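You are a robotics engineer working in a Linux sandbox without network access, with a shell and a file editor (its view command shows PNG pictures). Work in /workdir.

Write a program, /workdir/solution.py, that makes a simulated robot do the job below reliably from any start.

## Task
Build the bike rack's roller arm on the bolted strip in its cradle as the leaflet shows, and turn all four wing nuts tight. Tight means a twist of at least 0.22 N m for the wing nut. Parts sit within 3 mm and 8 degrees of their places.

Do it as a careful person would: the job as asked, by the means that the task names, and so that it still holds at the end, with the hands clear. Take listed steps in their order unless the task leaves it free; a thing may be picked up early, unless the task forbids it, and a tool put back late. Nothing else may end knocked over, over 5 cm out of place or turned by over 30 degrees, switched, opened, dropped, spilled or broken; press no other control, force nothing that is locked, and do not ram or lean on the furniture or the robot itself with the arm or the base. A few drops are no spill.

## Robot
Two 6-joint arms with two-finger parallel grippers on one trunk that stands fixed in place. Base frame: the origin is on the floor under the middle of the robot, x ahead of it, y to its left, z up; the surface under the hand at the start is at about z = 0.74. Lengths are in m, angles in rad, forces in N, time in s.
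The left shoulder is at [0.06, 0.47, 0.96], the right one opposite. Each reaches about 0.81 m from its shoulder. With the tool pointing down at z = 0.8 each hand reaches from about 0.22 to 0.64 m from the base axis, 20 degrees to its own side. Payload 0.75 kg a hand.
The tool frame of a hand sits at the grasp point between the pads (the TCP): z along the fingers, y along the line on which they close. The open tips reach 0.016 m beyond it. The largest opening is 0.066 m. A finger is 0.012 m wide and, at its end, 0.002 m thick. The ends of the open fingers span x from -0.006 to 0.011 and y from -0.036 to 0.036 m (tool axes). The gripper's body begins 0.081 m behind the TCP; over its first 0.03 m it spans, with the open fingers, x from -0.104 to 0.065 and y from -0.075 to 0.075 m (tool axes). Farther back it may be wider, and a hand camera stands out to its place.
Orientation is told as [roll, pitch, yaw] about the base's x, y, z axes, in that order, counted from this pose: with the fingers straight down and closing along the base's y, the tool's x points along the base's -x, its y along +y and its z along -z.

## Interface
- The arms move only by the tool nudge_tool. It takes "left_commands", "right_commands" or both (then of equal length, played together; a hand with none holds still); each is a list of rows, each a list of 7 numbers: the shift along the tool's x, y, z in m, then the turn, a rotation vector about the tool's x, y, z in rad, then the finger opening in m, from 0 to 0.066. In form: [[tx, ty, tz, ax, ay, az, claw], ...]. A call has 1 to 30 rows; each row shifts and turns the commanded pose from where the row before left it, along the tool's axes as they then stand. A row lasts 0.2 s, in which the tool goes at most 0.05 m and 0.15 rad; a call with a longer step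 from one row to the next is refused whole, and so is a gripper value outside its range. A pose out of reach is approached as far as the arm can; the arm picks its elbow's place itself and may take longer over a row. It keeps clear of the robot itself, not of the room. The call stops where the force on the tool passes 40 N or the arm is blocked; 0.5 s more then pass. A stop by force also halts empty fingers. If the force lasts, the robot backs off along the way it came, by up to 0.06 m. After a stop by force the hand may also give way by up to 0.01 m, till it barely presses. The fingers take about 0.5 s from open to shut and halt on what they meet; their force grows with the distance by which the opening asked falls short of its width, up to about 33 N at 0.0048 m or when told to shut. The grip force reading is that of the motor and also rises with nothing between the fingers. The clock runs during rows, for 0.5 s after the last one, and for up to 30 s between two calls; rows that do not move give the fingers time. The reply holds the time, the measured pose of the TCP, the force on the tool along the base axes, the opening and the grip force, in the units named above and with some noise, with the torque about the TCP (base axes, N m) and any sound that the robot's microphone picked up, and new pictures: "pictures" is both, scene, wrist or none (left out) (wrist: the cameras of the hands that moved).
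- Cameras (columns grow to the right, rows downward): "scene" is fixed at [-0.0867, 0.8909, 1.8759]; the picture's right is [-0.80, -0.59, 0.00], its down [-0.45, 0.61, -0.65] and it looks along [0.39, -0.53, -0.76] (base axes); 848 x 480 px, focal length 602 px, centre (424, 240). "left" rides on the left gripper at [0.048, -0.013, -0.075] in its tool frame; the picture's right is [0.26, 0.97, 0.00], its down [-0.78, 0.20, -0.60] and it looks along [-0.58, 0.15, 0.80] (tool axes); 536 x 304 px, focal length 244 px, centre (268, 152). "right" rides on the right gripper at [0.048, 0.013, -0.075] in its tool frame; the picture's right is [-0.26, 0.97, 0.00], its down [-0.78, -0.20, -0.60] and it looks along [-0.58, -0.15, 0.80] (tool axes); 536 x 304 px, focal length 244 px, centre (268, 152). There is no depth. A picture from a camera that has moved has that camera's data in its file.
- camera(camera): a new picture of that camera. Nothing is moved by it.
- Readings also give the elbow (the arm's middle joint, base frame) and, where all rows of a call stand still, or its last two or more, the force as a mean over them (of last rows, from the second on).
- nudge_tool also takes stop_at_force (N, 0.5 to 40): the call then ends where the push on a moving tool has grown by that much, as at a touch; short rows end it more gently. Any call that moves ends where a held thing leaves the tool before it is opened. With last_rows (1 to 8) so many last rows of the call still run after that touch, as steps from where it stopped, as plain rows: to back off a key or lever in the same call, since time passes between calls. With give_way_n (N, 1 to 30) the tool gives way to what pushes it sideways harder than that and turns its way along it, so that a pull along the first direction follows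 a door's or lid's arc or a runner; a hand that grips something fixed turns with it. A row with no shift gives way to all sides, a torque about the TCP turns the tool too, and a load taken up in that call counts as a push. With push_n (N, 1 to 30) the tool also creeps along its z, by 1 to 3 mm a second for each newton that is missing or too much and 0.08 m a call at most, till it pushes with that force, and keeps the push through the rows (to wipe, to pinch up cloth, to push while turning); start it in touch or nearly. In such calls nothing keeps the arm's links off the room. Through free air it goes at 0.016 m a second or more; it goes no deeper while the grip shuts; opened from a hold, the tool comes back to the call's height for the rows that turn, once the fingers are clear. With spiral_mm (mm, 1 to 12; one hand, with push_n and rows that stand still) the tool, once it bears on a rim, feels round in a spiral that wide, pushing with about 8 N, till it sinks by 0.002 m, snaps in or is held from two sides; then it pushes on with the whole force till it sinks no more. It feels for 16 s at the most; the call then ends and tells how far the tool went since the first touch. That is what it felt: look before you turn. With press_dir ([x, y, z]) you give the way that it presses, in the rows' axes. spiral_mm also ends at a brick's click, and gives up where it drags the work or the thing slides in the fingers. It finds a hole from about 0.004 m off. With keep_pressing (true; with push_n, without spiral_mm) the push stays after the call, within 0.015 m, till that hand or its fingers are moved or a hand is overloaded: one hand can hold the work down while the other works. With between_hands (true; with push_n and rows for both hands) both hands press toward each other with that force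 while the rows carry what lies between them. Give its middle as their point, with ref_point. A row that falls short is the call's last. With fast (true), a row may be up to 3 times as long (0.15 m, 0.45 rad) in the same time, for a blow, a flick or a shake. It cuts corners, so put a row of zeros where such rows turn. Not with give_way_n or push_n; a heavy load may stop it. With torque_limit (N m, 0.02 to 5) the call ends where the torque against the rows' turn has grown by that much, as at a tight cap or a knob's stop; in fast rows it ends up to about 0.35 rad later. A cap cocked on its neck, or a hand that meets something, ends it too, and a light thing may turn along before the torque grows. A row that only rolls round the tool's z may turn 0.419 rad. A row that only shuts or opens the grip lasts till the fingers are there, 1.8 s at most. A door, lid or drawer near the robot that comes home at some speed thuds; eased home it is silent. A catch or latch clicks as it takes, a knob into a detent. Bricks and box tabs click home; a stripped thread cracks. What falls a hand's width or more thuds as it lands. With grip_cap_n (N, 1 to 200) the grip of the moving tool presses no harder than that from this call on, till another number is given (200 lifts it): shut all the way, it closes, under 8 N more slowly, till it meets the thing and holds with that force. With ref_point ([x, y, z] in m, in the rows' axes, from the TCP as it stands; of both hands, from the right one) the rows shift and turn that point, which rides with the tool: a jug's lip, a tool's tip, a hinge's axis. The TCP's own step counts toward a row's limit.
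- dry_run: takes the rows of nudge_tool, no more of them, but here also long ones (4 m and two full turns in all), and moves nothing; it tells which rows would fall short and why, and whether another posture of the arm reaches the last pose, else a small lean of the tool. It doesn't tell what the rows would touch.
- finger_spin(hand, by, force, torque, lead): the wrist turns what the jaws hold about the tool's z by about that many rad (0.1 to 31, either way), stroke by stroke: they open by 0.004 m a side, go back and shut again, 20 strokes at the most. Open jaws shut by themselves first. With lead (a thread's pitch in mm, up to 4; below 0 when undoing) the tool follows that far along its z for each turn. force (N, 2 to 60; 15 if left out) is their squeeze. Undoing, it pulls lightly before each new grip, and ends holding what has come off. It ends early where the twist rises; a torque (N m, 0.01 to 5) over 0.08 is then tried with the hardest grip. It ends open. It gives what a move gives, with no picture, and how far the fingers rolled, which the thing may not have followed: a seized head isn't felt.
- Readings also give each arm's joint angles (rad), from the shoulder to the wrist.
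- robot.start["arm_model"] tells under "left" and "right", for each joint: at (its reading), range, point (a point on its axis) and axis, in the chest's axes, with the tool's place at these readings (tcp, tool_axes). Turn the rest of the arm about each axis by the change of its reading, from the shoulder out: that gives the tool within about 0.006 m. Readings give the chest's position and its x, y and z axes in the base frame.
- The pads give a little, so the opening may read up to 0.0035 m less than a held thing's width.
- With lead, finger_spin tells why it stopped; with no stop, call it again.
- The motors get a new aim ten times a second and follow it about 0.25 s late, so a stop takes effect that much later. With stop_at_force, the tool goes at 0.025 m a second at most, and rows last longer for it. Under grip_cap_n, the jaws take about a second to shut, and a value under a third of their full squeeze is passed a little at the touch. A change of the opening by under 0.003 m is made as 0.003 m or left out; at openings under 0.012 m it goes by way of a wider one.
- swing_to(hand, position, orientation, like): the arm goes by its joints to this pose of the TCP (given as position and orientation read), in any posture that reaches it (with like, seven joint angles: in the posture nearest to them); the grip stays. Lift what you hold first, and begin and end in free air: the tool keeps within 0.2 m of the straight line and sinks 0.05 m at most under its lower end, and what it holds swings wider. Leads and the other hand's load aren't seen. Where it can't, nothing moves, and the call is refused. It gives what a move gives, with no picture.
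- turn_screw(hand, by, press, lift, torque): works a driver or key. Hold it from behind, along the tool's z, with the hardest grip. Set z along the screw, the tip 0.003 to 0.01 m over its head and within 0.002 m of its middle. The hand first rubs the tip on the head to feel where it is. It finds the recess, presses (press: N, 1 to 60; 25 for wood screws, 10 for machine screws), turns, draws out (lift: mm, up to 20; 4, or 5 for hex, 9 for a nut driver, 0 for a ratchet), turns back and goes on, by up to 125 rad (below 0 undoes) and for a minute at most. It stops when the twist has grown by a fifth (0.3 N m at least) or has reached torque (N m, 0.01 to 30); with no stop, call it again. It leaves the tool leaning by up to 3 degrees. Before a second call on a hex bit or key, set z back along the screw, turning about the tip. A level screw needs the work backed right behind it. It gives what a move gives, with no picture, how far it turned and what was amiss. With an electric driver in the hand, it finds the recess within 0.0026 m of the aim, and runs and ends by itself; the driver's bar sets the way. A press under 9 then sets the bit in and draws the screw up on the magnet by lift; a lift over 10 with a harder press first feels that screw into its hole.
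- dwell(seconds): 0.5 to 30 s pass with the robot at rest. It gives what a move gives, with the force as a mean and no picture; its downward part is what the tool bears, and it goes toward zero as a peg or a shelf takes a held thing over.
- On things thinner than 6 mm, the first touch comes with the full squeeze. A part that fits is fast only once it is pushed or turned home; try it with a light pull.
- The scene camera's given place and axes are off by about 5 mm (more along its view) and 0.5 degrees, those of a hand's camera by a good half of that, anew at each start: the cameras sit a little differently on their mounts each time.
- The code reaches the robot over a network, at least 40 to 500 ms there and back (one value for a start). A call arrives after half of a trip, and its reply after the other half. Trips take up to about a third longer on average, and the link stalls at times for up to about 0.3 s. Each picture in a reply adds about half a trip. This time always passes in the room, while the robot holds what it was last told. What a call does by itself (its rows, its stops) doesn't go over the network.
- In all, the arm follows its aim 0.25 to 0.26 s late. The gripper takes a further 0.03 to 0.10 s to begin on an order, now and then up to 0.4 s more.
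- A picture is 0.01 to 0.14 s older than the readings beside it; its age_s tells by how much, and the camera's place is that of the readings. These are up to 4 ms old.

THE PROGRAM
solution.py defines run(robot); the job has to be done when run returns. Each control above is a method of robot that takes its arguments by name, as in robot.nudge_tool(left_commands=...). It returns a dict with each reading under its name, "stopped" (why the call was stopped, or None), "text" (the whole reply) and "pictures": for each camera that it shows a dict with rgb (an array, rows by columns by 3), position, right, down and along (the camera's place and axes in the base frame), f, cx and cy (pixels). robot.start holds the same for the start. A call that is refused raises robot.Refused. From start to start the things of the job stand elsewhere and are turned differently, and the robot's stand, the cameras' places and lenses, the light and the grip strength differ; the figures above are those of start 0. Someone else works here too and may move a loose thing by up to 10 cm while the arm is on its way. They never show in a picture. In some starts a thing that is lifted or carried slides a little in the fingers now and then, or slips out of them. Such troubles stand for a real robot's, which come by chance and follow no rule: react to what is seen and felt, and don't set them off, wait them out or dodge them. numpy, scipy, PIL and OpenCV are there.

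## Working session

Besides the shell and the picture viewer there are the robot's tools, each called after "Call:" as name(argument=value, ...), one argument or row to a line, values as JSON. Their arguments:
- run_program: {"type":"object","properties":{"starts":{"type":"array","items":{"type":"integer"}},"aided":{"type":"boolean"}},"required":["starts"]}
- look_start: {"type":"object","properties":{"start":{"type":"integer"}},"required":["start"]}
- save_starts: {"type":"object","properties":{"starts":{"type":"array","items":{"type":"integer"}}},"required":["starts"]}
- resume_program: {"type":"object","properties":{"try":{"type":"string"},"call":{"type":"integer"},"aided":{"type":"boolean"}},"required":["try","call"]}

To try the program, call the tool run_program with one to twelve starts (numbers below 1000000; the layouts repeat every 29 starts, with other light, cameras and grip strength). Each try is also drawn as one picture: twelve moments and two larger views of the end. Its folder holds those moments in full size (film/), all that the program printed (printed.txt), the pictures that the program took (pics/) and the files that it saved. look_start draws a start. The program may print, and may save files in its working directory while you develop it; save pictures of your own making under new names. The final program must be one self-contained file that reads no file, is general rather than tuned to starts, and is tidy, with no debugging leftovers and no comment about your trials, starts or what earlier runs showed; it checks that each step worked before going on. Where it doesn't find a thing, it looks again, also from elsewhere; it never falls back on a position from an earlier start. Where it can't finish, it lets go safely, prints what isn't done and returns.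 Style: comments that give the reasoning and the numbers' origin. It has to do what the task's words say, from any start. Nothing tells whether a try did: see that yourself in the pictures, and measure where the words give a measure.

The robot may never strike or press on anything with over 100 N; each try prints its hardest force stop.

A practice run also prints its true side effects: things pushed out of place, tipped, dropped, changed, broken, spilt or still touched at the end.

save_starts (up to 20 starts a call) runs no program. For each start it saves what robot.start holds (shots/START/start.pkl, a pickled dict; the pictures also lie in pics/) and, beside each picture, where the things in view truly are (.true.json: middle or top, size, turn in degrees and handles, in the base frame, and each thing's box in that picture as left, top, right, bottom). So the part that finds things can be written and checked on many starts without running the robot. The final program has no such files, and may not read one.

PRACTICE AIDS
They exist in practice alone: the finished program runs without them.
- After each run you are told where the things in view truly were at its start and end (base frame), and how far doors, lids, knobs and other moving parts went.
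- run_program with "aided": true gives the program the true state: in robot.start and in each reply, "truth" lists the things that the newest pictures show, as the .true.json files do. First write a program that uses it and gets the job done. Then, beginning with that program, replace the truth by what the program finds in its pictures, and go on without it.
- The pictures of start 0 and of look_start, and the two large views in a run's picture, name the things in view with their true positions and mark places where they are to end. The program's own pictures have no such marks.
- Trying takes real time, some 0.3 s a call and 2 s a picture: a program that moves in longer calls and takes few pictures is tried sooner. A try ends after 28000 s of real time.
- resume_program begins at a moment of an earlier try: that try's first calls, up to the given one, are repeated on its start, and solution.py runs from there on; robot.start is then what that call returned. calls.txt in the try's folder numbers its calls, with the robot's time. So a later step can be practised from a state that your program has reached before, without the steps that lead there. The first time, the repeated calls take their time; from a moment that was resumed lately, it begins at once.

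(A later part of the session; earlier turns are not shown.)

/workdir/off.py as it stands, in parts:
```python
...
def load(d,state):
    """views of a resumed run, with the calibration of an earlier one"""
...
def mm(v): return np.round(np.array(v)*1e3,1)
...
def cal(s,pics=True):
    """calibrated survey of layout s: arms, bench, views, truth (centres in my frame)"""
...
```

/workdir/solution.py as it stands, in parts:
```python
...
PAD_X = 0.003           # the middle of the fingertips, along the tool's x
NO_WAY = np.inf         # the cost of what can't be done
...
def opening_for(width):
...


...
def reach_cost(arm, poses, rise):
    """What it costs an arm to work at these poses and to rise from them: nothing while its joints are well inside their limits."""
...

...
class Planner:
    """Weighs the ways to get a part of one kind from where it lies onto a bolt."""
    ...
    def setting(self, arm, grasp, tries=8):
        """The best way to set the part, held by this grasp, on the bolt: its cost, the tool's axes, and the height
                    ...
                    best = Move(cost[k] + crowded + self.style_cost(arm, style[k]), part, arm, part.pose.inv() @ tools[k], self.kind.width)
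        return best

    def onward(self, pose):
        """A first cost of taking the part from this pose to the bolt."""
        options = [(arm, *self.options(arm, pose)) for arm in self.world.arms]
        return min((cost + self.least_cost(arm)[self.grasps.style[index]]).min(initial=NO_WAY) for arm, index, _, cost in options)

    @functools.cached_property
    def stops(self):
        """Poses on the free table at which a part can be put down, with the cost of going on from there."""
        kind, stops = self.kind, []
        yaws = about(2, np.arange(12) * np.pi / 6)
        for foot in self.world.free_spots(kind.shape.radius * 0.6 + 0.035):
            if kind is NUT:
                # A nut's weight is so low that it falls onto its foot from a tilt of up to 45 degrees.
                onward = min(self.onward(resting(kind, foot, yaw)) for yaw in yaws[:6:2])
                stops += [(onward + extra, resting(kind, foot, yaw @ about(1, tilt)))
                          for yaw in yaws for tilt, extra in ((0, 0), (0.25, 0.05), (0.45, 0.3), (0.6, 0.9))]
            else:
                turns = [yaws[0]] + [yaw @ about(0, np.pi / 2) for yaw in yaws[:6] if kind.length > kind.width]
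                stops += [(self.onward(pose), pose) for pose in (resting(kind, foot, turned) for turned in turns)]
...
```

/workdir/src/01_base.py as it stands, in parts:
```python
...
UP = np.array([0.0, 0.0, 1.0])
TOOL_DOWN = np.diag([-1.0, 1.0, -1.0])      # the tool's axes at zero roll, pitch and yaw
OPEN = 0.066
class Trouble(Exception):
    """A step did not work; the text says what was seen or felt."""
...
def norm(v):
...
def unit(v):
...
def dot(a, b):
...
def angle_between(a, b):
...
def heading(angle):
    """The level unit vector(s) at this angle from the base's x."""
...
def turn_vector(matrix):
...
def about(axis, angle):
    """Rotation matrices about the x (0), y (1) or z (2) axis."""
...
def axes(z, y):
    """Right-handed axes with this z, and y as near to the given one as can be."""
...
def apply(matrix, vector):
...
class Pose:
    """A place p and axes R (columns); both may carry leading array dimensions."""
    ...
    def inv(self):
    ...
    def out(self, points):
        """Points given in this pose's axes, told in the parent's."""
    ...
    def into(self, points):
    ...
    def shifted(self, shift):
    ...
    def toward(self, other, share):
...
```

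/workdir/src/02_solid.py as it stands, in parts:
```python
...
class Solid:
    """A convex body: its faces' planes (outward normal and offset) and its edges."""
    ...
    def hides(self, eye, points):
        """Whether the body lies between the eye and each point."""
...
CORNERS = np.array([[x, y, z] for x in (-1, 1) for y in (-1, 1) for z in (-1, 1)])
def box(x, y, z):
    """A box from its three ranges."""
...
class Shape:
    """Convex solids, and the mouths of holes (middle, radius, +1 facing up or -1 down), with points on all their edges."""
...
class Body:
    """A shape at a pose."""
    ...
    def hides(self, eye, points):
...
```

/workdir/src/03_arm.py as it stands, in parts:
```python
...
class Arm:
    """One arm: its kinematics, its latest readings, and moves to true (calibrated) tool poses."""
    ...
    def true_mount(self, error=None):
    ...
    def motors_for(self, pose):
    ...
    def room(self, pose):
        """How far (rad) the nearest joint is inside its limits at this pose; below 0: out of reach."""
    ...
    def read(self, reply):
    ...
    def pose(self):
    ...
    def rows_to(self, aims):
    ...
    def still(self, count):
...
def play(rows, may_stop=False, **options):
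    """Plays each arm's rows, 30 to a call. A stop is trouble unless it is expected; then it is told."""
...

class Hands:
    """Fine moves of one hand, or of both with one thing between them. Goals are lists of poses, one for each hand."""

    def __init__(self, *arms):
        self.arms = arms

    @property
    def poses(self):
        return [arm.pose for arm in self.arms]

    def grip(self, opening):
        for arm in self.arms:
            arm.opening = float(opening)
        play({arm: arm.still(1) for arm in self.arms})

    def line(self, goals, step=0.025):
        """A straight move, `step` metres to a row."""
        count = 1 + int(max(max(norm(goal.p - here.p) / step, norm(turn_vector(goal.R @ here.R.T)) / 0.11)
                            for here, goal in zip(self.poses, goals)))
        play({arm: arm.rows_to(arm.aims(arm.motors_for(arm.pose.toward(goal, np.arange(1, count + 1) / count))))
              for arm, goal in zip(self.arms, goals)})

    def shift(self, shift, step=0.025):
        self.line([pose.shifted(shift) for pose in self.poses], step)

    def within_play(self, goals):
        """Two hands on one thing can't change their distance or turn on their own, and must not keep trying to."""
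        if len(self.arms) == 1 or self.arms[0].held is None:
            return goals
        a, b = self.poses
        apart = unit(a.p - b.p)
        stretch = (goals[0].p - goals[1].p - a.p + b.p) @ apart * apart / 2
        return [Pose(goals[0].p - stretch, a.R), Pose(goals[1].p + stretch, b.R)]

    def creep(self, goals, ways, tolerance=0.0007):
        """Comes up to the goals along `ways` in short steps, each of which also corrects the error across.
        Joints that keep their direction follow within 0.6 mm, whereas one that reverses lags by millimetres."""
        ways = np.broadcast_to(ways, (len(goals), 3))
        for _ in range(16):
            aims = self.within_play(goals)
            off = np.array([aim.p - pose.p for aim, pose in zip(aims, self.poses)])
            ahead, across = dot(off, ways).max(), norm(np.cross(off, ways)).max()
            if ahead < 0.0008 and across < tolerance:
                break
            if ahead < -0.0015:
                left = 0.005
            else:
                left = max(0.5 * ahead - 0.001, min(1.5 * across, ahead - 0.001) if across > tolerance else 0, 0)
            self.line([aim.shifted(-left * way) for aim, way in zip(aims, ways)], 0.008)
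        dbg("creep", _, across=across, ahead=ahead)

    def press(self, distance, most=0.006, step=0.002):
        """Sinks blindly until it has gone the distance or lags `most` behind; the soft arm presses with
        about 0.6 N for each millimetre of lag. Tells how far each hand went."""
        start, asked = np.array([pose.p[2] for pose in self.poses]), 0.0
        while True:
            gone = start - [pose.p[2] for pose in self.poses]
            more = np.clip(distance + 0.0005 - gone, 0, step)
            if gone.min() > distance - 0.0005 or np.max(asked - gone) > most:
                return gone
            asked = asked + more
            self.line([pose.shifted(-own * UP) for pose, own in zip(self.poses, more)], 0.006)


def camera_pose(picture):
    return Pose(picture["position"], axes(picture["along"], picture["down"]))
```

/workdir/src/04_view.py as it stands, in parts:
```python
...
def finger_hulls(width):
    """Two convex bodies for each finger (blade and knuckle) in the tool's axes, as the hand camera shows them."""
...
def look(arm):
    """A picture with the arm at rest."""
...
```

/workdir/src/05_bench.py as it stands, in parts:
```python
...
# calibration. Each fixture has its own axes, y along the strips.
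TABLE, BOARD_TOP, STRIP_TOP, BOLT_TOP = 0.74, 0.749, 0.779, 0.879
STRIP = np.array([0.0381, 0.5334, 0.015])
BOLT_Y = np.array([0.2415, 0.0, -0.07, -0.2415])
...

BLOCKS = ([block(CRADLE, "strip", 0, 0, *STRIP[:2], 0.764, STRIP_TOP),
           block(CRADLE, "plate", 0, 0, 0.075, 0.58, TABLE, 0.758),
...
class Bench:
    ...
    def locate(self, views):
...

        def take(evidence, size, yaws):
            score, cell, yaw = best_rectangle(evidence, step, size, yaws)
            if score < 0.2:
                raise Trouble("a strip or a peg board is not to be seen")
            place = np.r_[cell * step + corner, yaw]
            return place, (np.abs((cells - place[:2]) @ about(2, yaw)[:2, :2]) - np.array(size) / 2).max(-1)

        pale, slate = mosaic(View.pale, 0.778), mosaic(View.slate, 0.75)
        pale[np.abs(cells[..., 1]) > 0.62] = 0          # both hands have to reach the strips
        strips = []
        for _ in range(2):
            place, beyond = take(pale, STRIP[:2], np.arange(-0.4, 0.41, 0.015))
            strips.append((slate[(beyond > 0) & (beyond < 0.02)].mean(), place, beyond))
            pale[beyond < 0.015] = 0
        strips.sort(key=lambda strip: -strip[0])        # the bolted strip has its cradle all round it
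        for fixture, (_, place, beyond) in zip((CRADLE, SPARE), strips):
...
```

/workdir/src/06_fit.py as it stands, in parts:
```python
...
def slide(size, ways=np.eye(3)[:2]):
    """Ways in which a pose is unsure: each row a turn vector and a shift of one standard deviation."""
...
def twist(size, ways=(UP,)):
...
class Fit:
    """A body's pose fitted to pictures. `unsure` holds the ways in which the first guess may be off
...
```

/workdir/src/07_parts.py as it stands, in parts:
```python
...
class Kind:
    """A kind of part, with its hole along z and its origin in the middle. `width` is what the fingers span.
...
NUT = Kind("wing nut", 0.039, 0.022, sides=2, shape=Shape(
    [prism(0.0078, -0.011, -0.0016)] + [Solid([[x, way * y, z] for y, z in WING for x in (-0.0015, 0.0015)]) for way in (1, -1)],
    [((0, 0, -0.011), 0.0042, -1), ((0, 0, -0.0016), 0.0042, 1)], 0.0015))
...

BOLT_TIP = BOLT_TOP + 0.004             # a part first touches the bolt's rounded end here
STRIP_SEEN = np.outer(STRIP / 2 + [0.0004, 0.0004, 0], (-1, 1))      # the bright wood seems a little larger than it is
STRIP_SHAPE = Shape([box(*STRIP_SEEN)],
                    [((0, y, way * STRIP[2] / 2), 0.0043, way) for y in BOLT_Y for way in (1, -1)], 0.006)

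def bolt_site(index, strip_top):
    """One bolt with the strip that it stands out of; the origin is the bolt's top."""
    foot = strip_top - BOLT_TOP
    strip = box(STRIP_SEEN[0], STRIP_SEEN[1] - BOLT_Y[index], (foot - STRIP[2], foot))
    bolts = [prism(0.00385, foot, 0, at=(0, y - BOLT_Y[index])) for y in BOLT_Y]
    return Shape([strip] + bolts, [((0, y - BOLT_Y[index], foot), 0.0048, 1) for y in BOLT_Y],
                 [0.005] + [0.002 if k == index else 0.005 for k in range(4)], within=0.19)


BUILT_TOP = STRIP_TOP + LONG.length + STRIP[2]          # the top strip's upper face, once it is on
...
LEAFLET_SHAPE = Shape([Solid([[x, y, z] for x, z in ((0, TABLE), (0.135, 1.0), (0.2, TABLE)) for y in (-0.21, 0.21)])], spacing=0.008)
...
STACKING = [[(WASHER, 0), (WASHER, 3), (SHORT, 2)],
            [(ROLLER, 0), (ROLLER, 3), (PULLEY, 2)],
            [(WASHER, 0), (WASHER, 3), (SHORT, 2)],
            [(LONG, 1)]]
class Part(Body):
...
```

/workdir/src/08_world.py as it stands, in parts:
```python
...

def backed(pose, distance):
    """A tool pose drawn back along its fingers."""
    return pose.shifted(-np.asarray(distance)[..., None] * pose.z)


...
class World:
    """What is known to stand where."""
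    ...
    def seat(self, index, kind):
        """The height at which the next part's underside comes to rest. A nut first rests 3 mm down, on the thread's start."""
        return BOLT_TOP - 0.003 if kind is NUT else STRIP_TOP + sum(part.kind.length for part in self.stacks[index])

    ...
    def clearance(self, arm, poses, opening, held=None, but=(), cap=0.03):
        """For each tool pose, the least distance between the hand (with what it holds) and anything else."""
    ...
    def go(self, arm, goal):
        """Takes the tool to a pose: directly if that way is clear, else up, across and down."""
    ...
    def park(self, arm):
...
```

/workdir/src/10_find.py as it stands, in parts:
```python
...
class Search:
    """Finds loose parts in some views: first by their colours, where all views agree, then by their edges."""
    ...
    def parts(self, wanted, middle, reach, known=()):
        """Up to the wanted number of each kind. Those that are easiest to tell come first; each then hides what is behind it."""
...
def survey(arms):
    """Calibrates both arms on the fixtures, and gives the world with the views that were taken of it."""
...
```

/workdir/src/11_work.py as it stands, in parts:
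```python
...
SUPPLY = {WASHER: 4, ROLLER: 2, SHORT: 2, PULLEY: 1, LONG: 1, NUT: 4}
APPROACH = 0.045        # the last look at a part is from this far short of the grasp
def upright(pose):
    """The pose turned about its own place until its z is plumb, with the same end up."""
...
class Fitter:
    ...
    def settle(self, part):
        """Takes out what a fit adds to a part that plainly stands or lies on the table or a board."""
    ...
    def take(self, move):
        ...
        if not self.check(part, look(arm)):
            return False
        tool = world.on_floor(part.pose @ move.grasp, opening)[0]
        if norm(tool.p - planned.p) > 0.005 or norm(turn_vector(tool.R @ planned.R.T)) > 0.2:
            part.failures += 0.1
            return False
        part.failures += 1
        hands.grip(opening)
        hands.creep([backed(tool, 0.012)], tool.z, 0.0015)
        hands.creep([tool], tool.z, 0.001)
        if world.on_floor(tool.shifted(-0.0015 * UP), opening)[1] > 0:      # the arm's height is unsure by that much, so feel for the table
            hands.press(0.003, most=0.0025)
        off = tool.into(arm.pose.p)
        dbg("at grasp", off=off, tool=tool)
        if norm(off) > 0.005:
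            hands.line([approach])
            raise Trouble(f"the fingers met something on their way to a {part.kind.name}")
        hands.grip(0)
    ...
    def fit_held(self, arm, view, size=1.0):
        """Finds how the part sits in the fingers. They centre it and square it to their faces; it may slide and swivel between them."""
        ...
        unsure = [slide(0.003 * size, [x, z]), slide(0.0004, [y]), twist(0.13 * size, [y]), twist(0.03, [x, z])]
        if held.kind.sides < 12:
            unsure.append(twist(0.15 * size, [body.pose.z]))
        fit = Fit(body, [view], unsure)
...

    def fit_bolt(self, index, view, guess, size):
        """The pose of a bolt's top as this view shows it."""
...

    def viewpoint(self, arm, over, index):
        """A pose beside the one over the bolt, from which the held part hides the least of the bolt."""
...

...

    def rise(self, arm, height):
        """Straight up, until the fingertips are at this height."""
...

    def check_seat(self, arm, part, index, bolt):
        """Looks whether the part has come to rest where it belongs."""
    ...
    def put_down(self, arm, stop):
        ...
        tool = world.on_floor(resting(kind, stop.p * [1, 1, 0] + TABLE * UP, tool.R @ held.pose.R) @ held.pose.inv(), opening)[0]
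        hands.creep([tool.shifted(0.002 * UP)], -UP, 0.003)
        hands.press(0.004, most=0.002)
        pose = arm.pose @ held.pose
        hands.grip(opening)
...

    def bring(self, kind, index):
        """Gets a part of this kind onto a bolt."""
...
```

```bash
cd /workdir; python - <<'E'
s=open('src/05_bench.py').read()
s=s.replace("0.74, 0.749, 0.779, 0.879","0.74, 0.749, 0.783, 0.88").replace("*STRIP[:2], 0.764, STRIP_TOP","*STRIP[:2], 0.768, STRIP_TOP").replace("0.758","0.76").replace("View.pale, 0.778","View.pale, 0.78")
open('src/05_bench.py','w').write(s)
s=open('src/07_parts.py').read()
s=s.replace("BOLT_TOP + 0.004 ","BOLT_TOP + 0.003 ")
old=s[s.index("STRIP_SHAPE = "):s.index("def bolt_site")]
s=s.replace(old,'''

def strip_shape(origin, within=np.inf):
    """The top strip, with its origin this far along it."""
    return Shape([box(STRIP_SEEN[0], STRIP_SEEN[1] - origin, STRIP_SEEN[2])],
                 [((0, y - origin, way * STRIP[2] / 2), 0.0043, way) for y in BOLT_Y for way in (1, -1)], 0.004, within)


STRIP_SHAPE = strip_shape(0)
# Each hand deals with its own end of the top strip, as a part whose origin is in the end hole.
STRIP_ENDS = {index: Kind("top strip", STRIP[0], STRIP[2], shape=strip_shape(BOLT_Y[index], 0.16)) for index in (0, 3)}


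''')
open('src/07_parts.py','w').write(s)
s=open('src/08_world.py').read()
s=s.replace('''A nut first rests 3 mm down, on the thread's start."""
        return BOLT_TOP - 0.003 if''','''A nut first rests on the thread's start, 7 mm under the tip."""
        return BOLT_TIP - 0.007 if''')
open('src/08_world.py','w').write(s)

s=open('src/03_arm.py').read()
old=s[s.index("class Hands:"):s.index("def camera_pose")]
new='''class Hands:
    """Fine moves of one hand, or of both with one thing between them. Goals are lists of poses, one for each hand."""

    def __init__(self, *arms):
        self.arms = arms

    @property
    def poses(self):
        return [arm.pose for arm in self.arms]

    def grip(self, opening):
        for arm in self.arms:
            arm.opening = float(opening)
        play({arm: arm.still(1) for arm in self.arms})

    def tied(self, goals, turn_too=False):
        """Two hands on one thing can't change their distance or turn on their own, and must not keep trying to."""
        if len(self.arms) == 1 or self.arms[0].held is None:
            return goals
        (a, b), apart = self.poses, goals[0].p - goals[1].p
        stretch = (norm(apart) - norm(a.p - b.p)) * unit(apart) / 2
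        return [Pose(goal.p + way * stretch, goal.R if turn_too else pose.R) for goal, pose, way in zip(goals, (a, b), (-1, 1))]

    def follow(self, paths):
        play({arm: arm.rows_to(arm.aims(arm.motors_for(path))) for arm, path in zip(self.arms, paths)})

    def line(self, goals, step=0.025):
        """A straight move, `step` metres to a row."""
        pairs = list(zip(self.poses, self.tied(goals, turn_too=True)))
        count = 1 + int(max(max(norm(goal.p - here.p) / step, norm(turn_vector(goal.R @ here.R.T)) / 0.11) for here, goal in pairs))
        self.follow([here.toward(goal, np.arange(1, count + 1) / count) for here, goal in pairs])

    def shift(self, shift, step=0.025):
        self.line([pose.shifted(shift) for pose in self.poses], step)

    def creep(self, goals, ways):
        """Comes up to the goals along `ways` in ever shorter steps, each of which also corrects the error across. It never
        goes back: joints that keep their direction follow within 0.6 mm, whereas one that reverses lags by millimetres."""
        ways = np.broadcast_to(ways, (len(goals), 3))
        for _ in range(5):
            aims = self.tied(goals)
            ahead = dot([aim.p - pose.p for aim, pose in zip(aims, self.poses)], ways).max()
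            if ahead < 0.0015:
                break
            self.line([aim.shifted(-way * (0.4 * ahead if ahead > 0.005 else 0)) for aim, way in zip(aims, ways)], 0.008)

    def press(self, distance, starts=None, step=0.002):
        """Sinks in one slow stroke, from the start poses if they are given, and tells how far each hand fell short.
        The soft arm presses with about 0.6 N for each millimetre of that."""
        starts = self.tied(starts or self.poses)
        drops = np.linspace(0, distance, int(distance / step) + 2)[1:, None] * UP
        self.follow([start.shifted(-drops) for start in starts])
        return np.array([pose.p[2] - start.p[2] + distance for pose, start in zip(self.poses, starts)])

    def lower(self, distance):
        """Sinks in several strokes, until it is there or held up."""
        starts, count = self.poses, int(distance / 0.016) + 1
        for k in range(count):
            short = self.press(distance / count, [start.shifted(-k * distance / count * UP) for start in starts], 0.006)
            if short.max() > 0.005:
                break
        return short + (count - 1 - k) * distance / count


'''
s=s.replace(old,new)
open('src/03_arm.py','w').write(s)

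s=open('src/11_work.py').read()
s=s.replace('''        hands.creep([backed(tool, 0.012)], tool.z, 0.0015)
        hands.creep([tool], tool.z, 0.001)
''','''        hands.creep([tool], tool.z)
''').replace("hands.press(0.003, most=0.0025)","hands.press(0.003, [tool])")
s=s.replace('''        hands.creep([tool.shifted(0.002 * UP)], -UP, 0.003)
        hands.press(0.004, most=0.002)
''','''        hands.creep([tool.shifted(0.004 * UP)], -UP)
        hands.press(0.005)
''')
old=s[s.index("    def viewpoint(self"):s.index("    def rise(self")]
new='''    def bolt_in_sight(self, arm, tool, index):
        """How well the upper end of a bolt shows from a tool pose, past the fingers and what they hold."""
        if arm.room(tool) < -0.03 or self.world.clearance(arm, tool[None], arm.width, arm.held, [self.world.top_strip] * (arm.held.kind in STRIP_ENDS.values()))[0] < 0.005:
            return -NO_WAY
        camera = tool @ arm.true_mount()
        points = (self.world.bolt(index).p - np.linspace(0, 0.02, 5)[:, None, None] * UP + 0.005 * CORNERS[::2] * [1, 1, 0]).reshape(-1, 3)
        local = camera.into(points)
        seen = (np.abs(local[:, :2]) < local[:, 2:] * [1.0, 0.58]).all(1)
        for body in (Body(arm.held.shape, tool @ arm.held.pose), Body(fingers_shape(round(arm.width, 3)), tool)):
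            seen &= ~body.hides(camera.p, points)
        return seen.mean() - norm(local[0])

    def thread(self, hands, indices, tool_axes):
        """Brings the hole under each hand over its bolt and presses it on. Gives the bolts' poses as the hands see them."""
        world, arms = self.world, hands.arms
        bolts = [world.bolt(index) for index in indices]

        def over(height):
            """The tools' poses with the part upright, its underside this high over the bolt's tip."""
            return [upright(Pose(bolt.p + (BOLT_TIP - BOLT_TOP + height + arm.held.kind.length / 2) * UP, turned @ arm.held.pose.R)) @ arm.held.pose.inv()
                    for arm, bolt, turned in zip(arms, bolts, tool_axes)]

        def sight(held_size, bolt_size):
            for k, arm in enumerate(arms):
                view = look(arm)
                self.fit_held(arm, view, held_size)
                fit = self.fit_bolt(indices[k], view, bolts[k], bolt_size)
                bolts[k] = fit.pose if fit.share > 0.3 else bolts[k]

        for attempt in range(5):
            # Right over the bolt, the part hides its end, so the first look is from one side.
            sides = [far * heading(angle) for far in (0.03, 0.042) for angle in np.arange(12) * np.pi / 6]
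            side = max(sides, key=lambda side: min(self.bolt_in_sight(arm, tool.shifted(side), index) for arm, tool, index in zip(arms, over(0.016), indices)) - 2 * norm(side))
            aside = [tool.shifted(side) for tool in over(0.018)]
            world.go(arms[0], aside[0]) if len(arms) == 1 else hands.line(aside, 0.015)
            sight(1.0, 0.002)
            hands.line(over(0.018), 0.012)
            hands.creep(over(0.008), -UP)
            sight(0.4, 0.0007)
            hands.creep(over(0.003), -UP)
            dbg("before", off=[(arm.pose @ arm.held.pose).p - bolt.p for arm, bolt in zip(arms, bolts)])
            hands.press(0.014, over(0.003))
            depths = []
            for arm, bolt in zip(arms, bolts):
                self.fit_held(arm, look(arm))
                now = arm.pose @ arm.held.pose
                depth = bolt.p[2] + BOLT_TIP - BOLT_TOP - now.p[2] + arm.held.kind.length / 2
                dbg("pressed", arm.held.kind.name, depth=depth, off=now.p - bolt.p, tilt=angle_between(now.z, UP))
                depths.append(depth if angle_between(now.z, UP) < 0.25 and norm((now.p - bolt.p)[:2]) < 0.005 else 0)
            # A part that misses stops within 3 mm of the tip's height; a nut that fits, 7 mm under it.
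            if min(depths) > 0.005:
                return bolts, min(depths)
            hands.shift(0.026 * UP, 0.008)
        raise Trouble(f"the {arms[0].held.kind.name} does not go onto its bolt")

    def set_on(self, arm, index):
        """Threads the held part on a bolt, lowers it and lets go."""
        world, held, hands, kind = self.world, arm.held, Hands(arm), arm.held.kind
        ends = [held.pose] + [held.pose @ Pose(R=about(0, np.pi))] * (kind is not NUT)
        settings = [Planner(world, kind, index).setting(arm, end.inv()) for end in ends]
        end = np.argmin([setting[0] for setting in settings])
        cost, tool_axes, lowest = settings[end]
        if cost == NO_WAY:
            raise Trouble(f"the {kind.name} sits in the fingers so that it can't be set on its bolt")
        held.pose = ends[end]
        (bolt,), depth = self.thread(hands, [index], [tool_axes])
        if BOLT_TIP - depth > lowest + 0.003 and kind is not NUT:
            short = hands.lower(BOLT_TIP - depth - lowest - 0.001)
            dbg("lowered", off=short)
        seated = Pose(bolt.p + (world.seat(index, kind) + kind.length / 2 - BOLT_TOP) * UP, arm.pose.R @ held.pose.R)
        hands.grip(opening_for(kind.width))
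        arm.held = None
        self.rise(arm, bolt.p[2] + 0.018)
        self.check_seat(arm, Part(kind, upright(seated)), index, bolt)

'''
s=s.replace(old,new)
s=s.replace('''        if held.kind.sides < 12:
''','''        if held.kind in STRIP_ENDS.values():      # both hands keep it level, but it may roll between the fingers
            x, y, z = body.pose.R.T
            unsure = [slide(0.003 * size, [y, z]), slide(0.0015 * size, [x]), twist(0.1 * size, [y]), twist(0.015, [x, z])]
        if held.kind.sides < 12:
''')
open('src/11_work.py','w').write(s)
s=open('src/08_world.py').read()
s=s.replace('''def backed(''','''@functools.cache
def fingers_shape(width):
    return Shape([Solid(hull) for hull in finger_hulls(width)], spacing=1)


def backed(''')
open('src/08_world.py','w').write(s)
E
cat > src/12_strip.py <<'E'


# ---------------------------------------------------------------- the top strip

def strip_grasp(world, arm, index):
    """The best hold on one end of the top strip, as the tool's pose in that end's axes. The fingers close across its
    width, inward of the hole. They may lean along it; leaning across it, they hold it by two edges, which friction allows."""
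    inward, along, across, flip = (np.ravel(a) for a in np.meshgrid(
        (0.024, 0.04, 0.06, 0.08), np.radians(np.arange(-50, 51, 10)), np.radians(np.arange(-20, 21, 5)), (-1, 1)))
    turned = about(1, across) @ about(0, along) @ about(2, flip * np.pi / 2) @ TOOL_DOWN
    grasps = Pose(np.outer(inward, (0, -arm.sign, 0)) - apply(turned, [PAD_X, 0, 0.008]), turned)
    lying = world.top_strip.pose @ Pose((0, BOLT_Y[index], 0)) @ grasps
    built = world.bolt(index).shifted((BUILT_TOP - STRIP[2] / 2 - BOLT_TOP) * UP) @ grasps
    # The camera should look steeply down at the hole, and have it well inside its picture.
    camera = grasps @ arm.mount
    hole = camera.inv().p
    cost = (reach_cost(arm, lying, 0.14) + reach_cost(arm, built, 0.05) + 0.5 * along ** 2 + 8 * across ** 2 + 8 * inward
            + 3 * np.maximum(angle_between(camera.p, UP) - 0.5, 0) + 5 * np.maximum(np.abs(hole[:, 1] / hole[:, 2]) - 0.45, 0))
    opening, best = opening_for(STRIP[0] + 0.006), (NO_WAY, None)
    for k in np.argsort(cost):
        if cost[k] >= best[0]:
            break
        ways = (lying[k].shifted(np.arange(0, 0.15, 0.02)[:, None] * UP), backed(lying[k], [0.02, APPROACH]), built[k].shifted(np.arange(0, 0.05, 0.02)[:, None] * UP))
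        gap = min(world.clearance(arm, poses, opening, but=[world.top_strip]).min() for poses in ways)
        total = cost[k] + 150 * max(0.01 - gap, 0)
        if gap > 0.003 and total < best[0] and arm.room(backed(lying[k], APPROACH)) > 0:
            best = (total, grasps[k])
    if best[1] is None:
        raise Trouble(f"the {arm.side} hand can't reach its end of the top strip")
    dbg("strip grasp", cost=best[0], grasp=best[1], turned=np.degrees(Rotation.from_matrix(best[1].R @ TOOL_DOWN).as_euler("zxy")))
    return best[1]


class StripFitter(Fitter):
    """The top strip goes over all four bolts at once, so it takes both hands."""

    def take_strip(self):
        world, hands = self.world, Hands(*self.world.arms)
        grasps, ends = [strip_grasp(world, arm, index) for arm, index in zip(world.arms, STRIP_ENDS)], []
        hands.grip(OPEN)
        for arm, index, grasp in zip(world.arms, STRIP_ENDS, grasps):
            end = Part(STRIP_ENDS[index], world.top_strip.pose @ Pose((0, BOLT_Y[index], 0)))
            world.go(arm, backed(end.pose @ grasp, APPROACH))
            fit = Fit(end, [look(arm)], [slide(0.003), slide(0.001, [UP]), twist(0.01)], sum(world.stacks, []))
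            dbg("strip end", share=fit.share, count=fit.count, was=end.pose, now=fit.pose)
            end.pose = fit.pose
            ends.append(end)
        tools = [end.pose @ grasp for end, grasp in zip(ends, grasps)]
        hands.grip(opening_for(STRIP[0] + 0.006))
        hands.creep(tools, [tool.z for tool in tools])
        hands.grip(0)
        dbg("closed", width=[arm.width for arm in world.arms], off=[tool.into(arm.pose.p) for tool, arm in zip(tools, world.arms)])
        for arm, end in zip(world.arms, ends):
            arm.held = Part(end.kind, arm.pose.inv() @ end.pose)
        hands.shift(0.02 * UP, 0.008)
        hands.shift((BOLT_TIP + 0.02 + STRIP[2] / 2 - world.top_strip.pose.p[2] - 0.02) * UP, 0.015)
        return grasps

    def set_strip(self):
        world, hands = self.world, Hands(*self.world.arms)
        grasps = self.take_strip()
        bolts, depth = self.thread(hands, list(STRIP_ENDS), [world.bolted.pose.R @ grasp.R for grasp in grasps])
        short = hands.lower(BOLT_TIP - depth - BUILT_TOP + STRIP[2])
        dbg("lowered", off=short)
        hands.grip(opening_for(STRIP[0] + 0.006))
        for arm in world.arms:
            arm.held = None
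        world.top_strip.pose = world.bolted.pose.shifted((BUILT_TOP - STRIP[2] / 2) * UP)
        world.strip_on = True
        for arm, index, bolt in zip(world.arms, STRIP_ENDS, bolts):
            self.rise(arm, BOLT_TIP + 0.02)
            Hands(arm).grip(OPEN)
            self.fit_bolt(index, look(arm), bolt, 0.002)
E
cat > exp/e14.py <<'E'
def main(robot):
    arms=[Arm(robot,s) for s in('left','right')]
    world,views=survey(arms); F=StripFitter(world)
    world.loose=[F.settle(p) for p in Search(world,views).parts(SUPPLY,world.cradle.pose.p,(.3,.63))]
    for kind,i in sum(STACKING,[]):
        dbg('state',world,kind.name,i)
        F.bring(kind,i)
    dbg('state',world,'stacked')
    F.set_strip()
    for a in arms: world.park(a)
    dbg('state',world,'strip')
E
./b.sh e14; cat > t36.py <<'E'
from off import *
import sys
def dbg(t,*a,**k): out.append('%.1f %s %s'%(k['cost'],mm(k['grasp'].p[1]).round(),k['turned'].round()))
for s in map(int,sys.argv[1:]):
    arms,B,V,T=cal(s,False); W=World(arms,B); out=[]
    W.others.append(Body(LEAFLET_SHAPE,Pose(*pickle.load(open('cache/found%d.pkl'%s,'rb'))[1])))
    for kind,i in sum(STACKING,[]): W.stacks[i].append(Part(kind,Pose((*W.bolt(i).p[:2],W.seat(i,kind)+kind.length/2))))
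    for a,i in zip(arms,(0,3)):
        try: strip_grasp(W,a,i)
        except Trouble as e: out.append('NO')
    print(s,B.places[0,:2].round(2),*out,sep=' | ')
E
./par.sh t36.py $(seq 0 28)
```

```text
built e14
0 | [0.52 0.13]
2 | [0.47 0.07]
4 | [0.52 0.13]
6 | [ 0.47 -0.02]
8 | [ 0.52 -0.07]
10 | [0.53 0.03] | NO
12 | [0.52 0.08] | NO
14 | [ 0.48 -0.02]
16 | [0.47 0.08]
18 | [0.53 0.13] | NO
20 | [0.48 0.14] | NO
22 | [0.47 0.08]
24 | [0.42 0.13]
26 | [0.52 0.07]
28 | [ 0.52 -0.07]
1 | [0.47 0.03]
3 | [0.52 0.03] | NO
5 | [ 0.52 -0.07]
7 | [0.47 0.08]
9 | [0.51 0.07] | NO
11 | [ 0.52 -0.08] | NO
13 | [ 0.42 -0.17]
15 | [ 0.52 -0.07] | NO
17 | [0.52 0.13] | NO
19 | [0.52 0.13] | NO
21 | [0.52 0.13]
23 | [ 0.52 -0.07] | NO
25 | [0.52 0.03] | NO
27 | [0.42 0.08]
```

```bash
cd /workdir; ls; ls src exp bak | head -100; wc -l src/*.py exp/*.py
```

```text
__pycache__
b.sh
bak
cache
d.py
dev.py
exp
mont.py
off.py
par.sh
pics
runs
shots
solution.py
src
start0
t10.py
t11.py
t12.py
t13.py
t14.py
t15.py
t16.py
t17.py
t18.py
t19.py
t20.py
t21.py
t22.py
t23.py
t24.py
t25.py
t26.py
t27.py
t28.py
t29.py
t30.py
t31.py
t32.py
t33.py
t34.py
t35.py
t36.py
t8.py
t9.py
bak:
src_0130
src_0210

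exp:
base.py
common.py
common_old.py
e1.py
e10.py
e11.py
e12.py
e13.py
e14.py
e2.py
e3.py
e4.py
e5.py
e6.py
e7.py
e8.py
e9.py
log.py

src:
01_base.py
02_solid.py
03_arm.py
04_view.py
05_bench.py
06_fit.py
07_parts.py
08_world.py
09_plan.py
10_find.py
11_work.py
12_strip.py
   121 src/01_base.py
   113 src/02_solid.py
   244 src/03_arm.py
   125 src/04_view.py
   278 src/05_bench.py
   106 src/06_fit.py
    82 src/07_parts.py
   134 src/08_world.py
   256 src/09_plan.py
   204 src/10_find.py
   295 src/11_work.py
    73 src/12_strip.py
    40 exp/base.py
    24 exp/common.py
    86 exp/common_old.py
    26 exp/e1.py
    11 exp/e10.py
     7 exp/e11.py
    11 exp/e12.py
     3 exp/e13.py
    11 exp/e14.py
    22 exp/e2.py
    25 exp/e3.py
    11 exp/e4.py
    18 exp/e5.py
    12 exp/e6.py
    18 exp/e7.py
     6 exp/e8.py
    16 exp/e9.py
    27 exp/log.py
  2405 total
```

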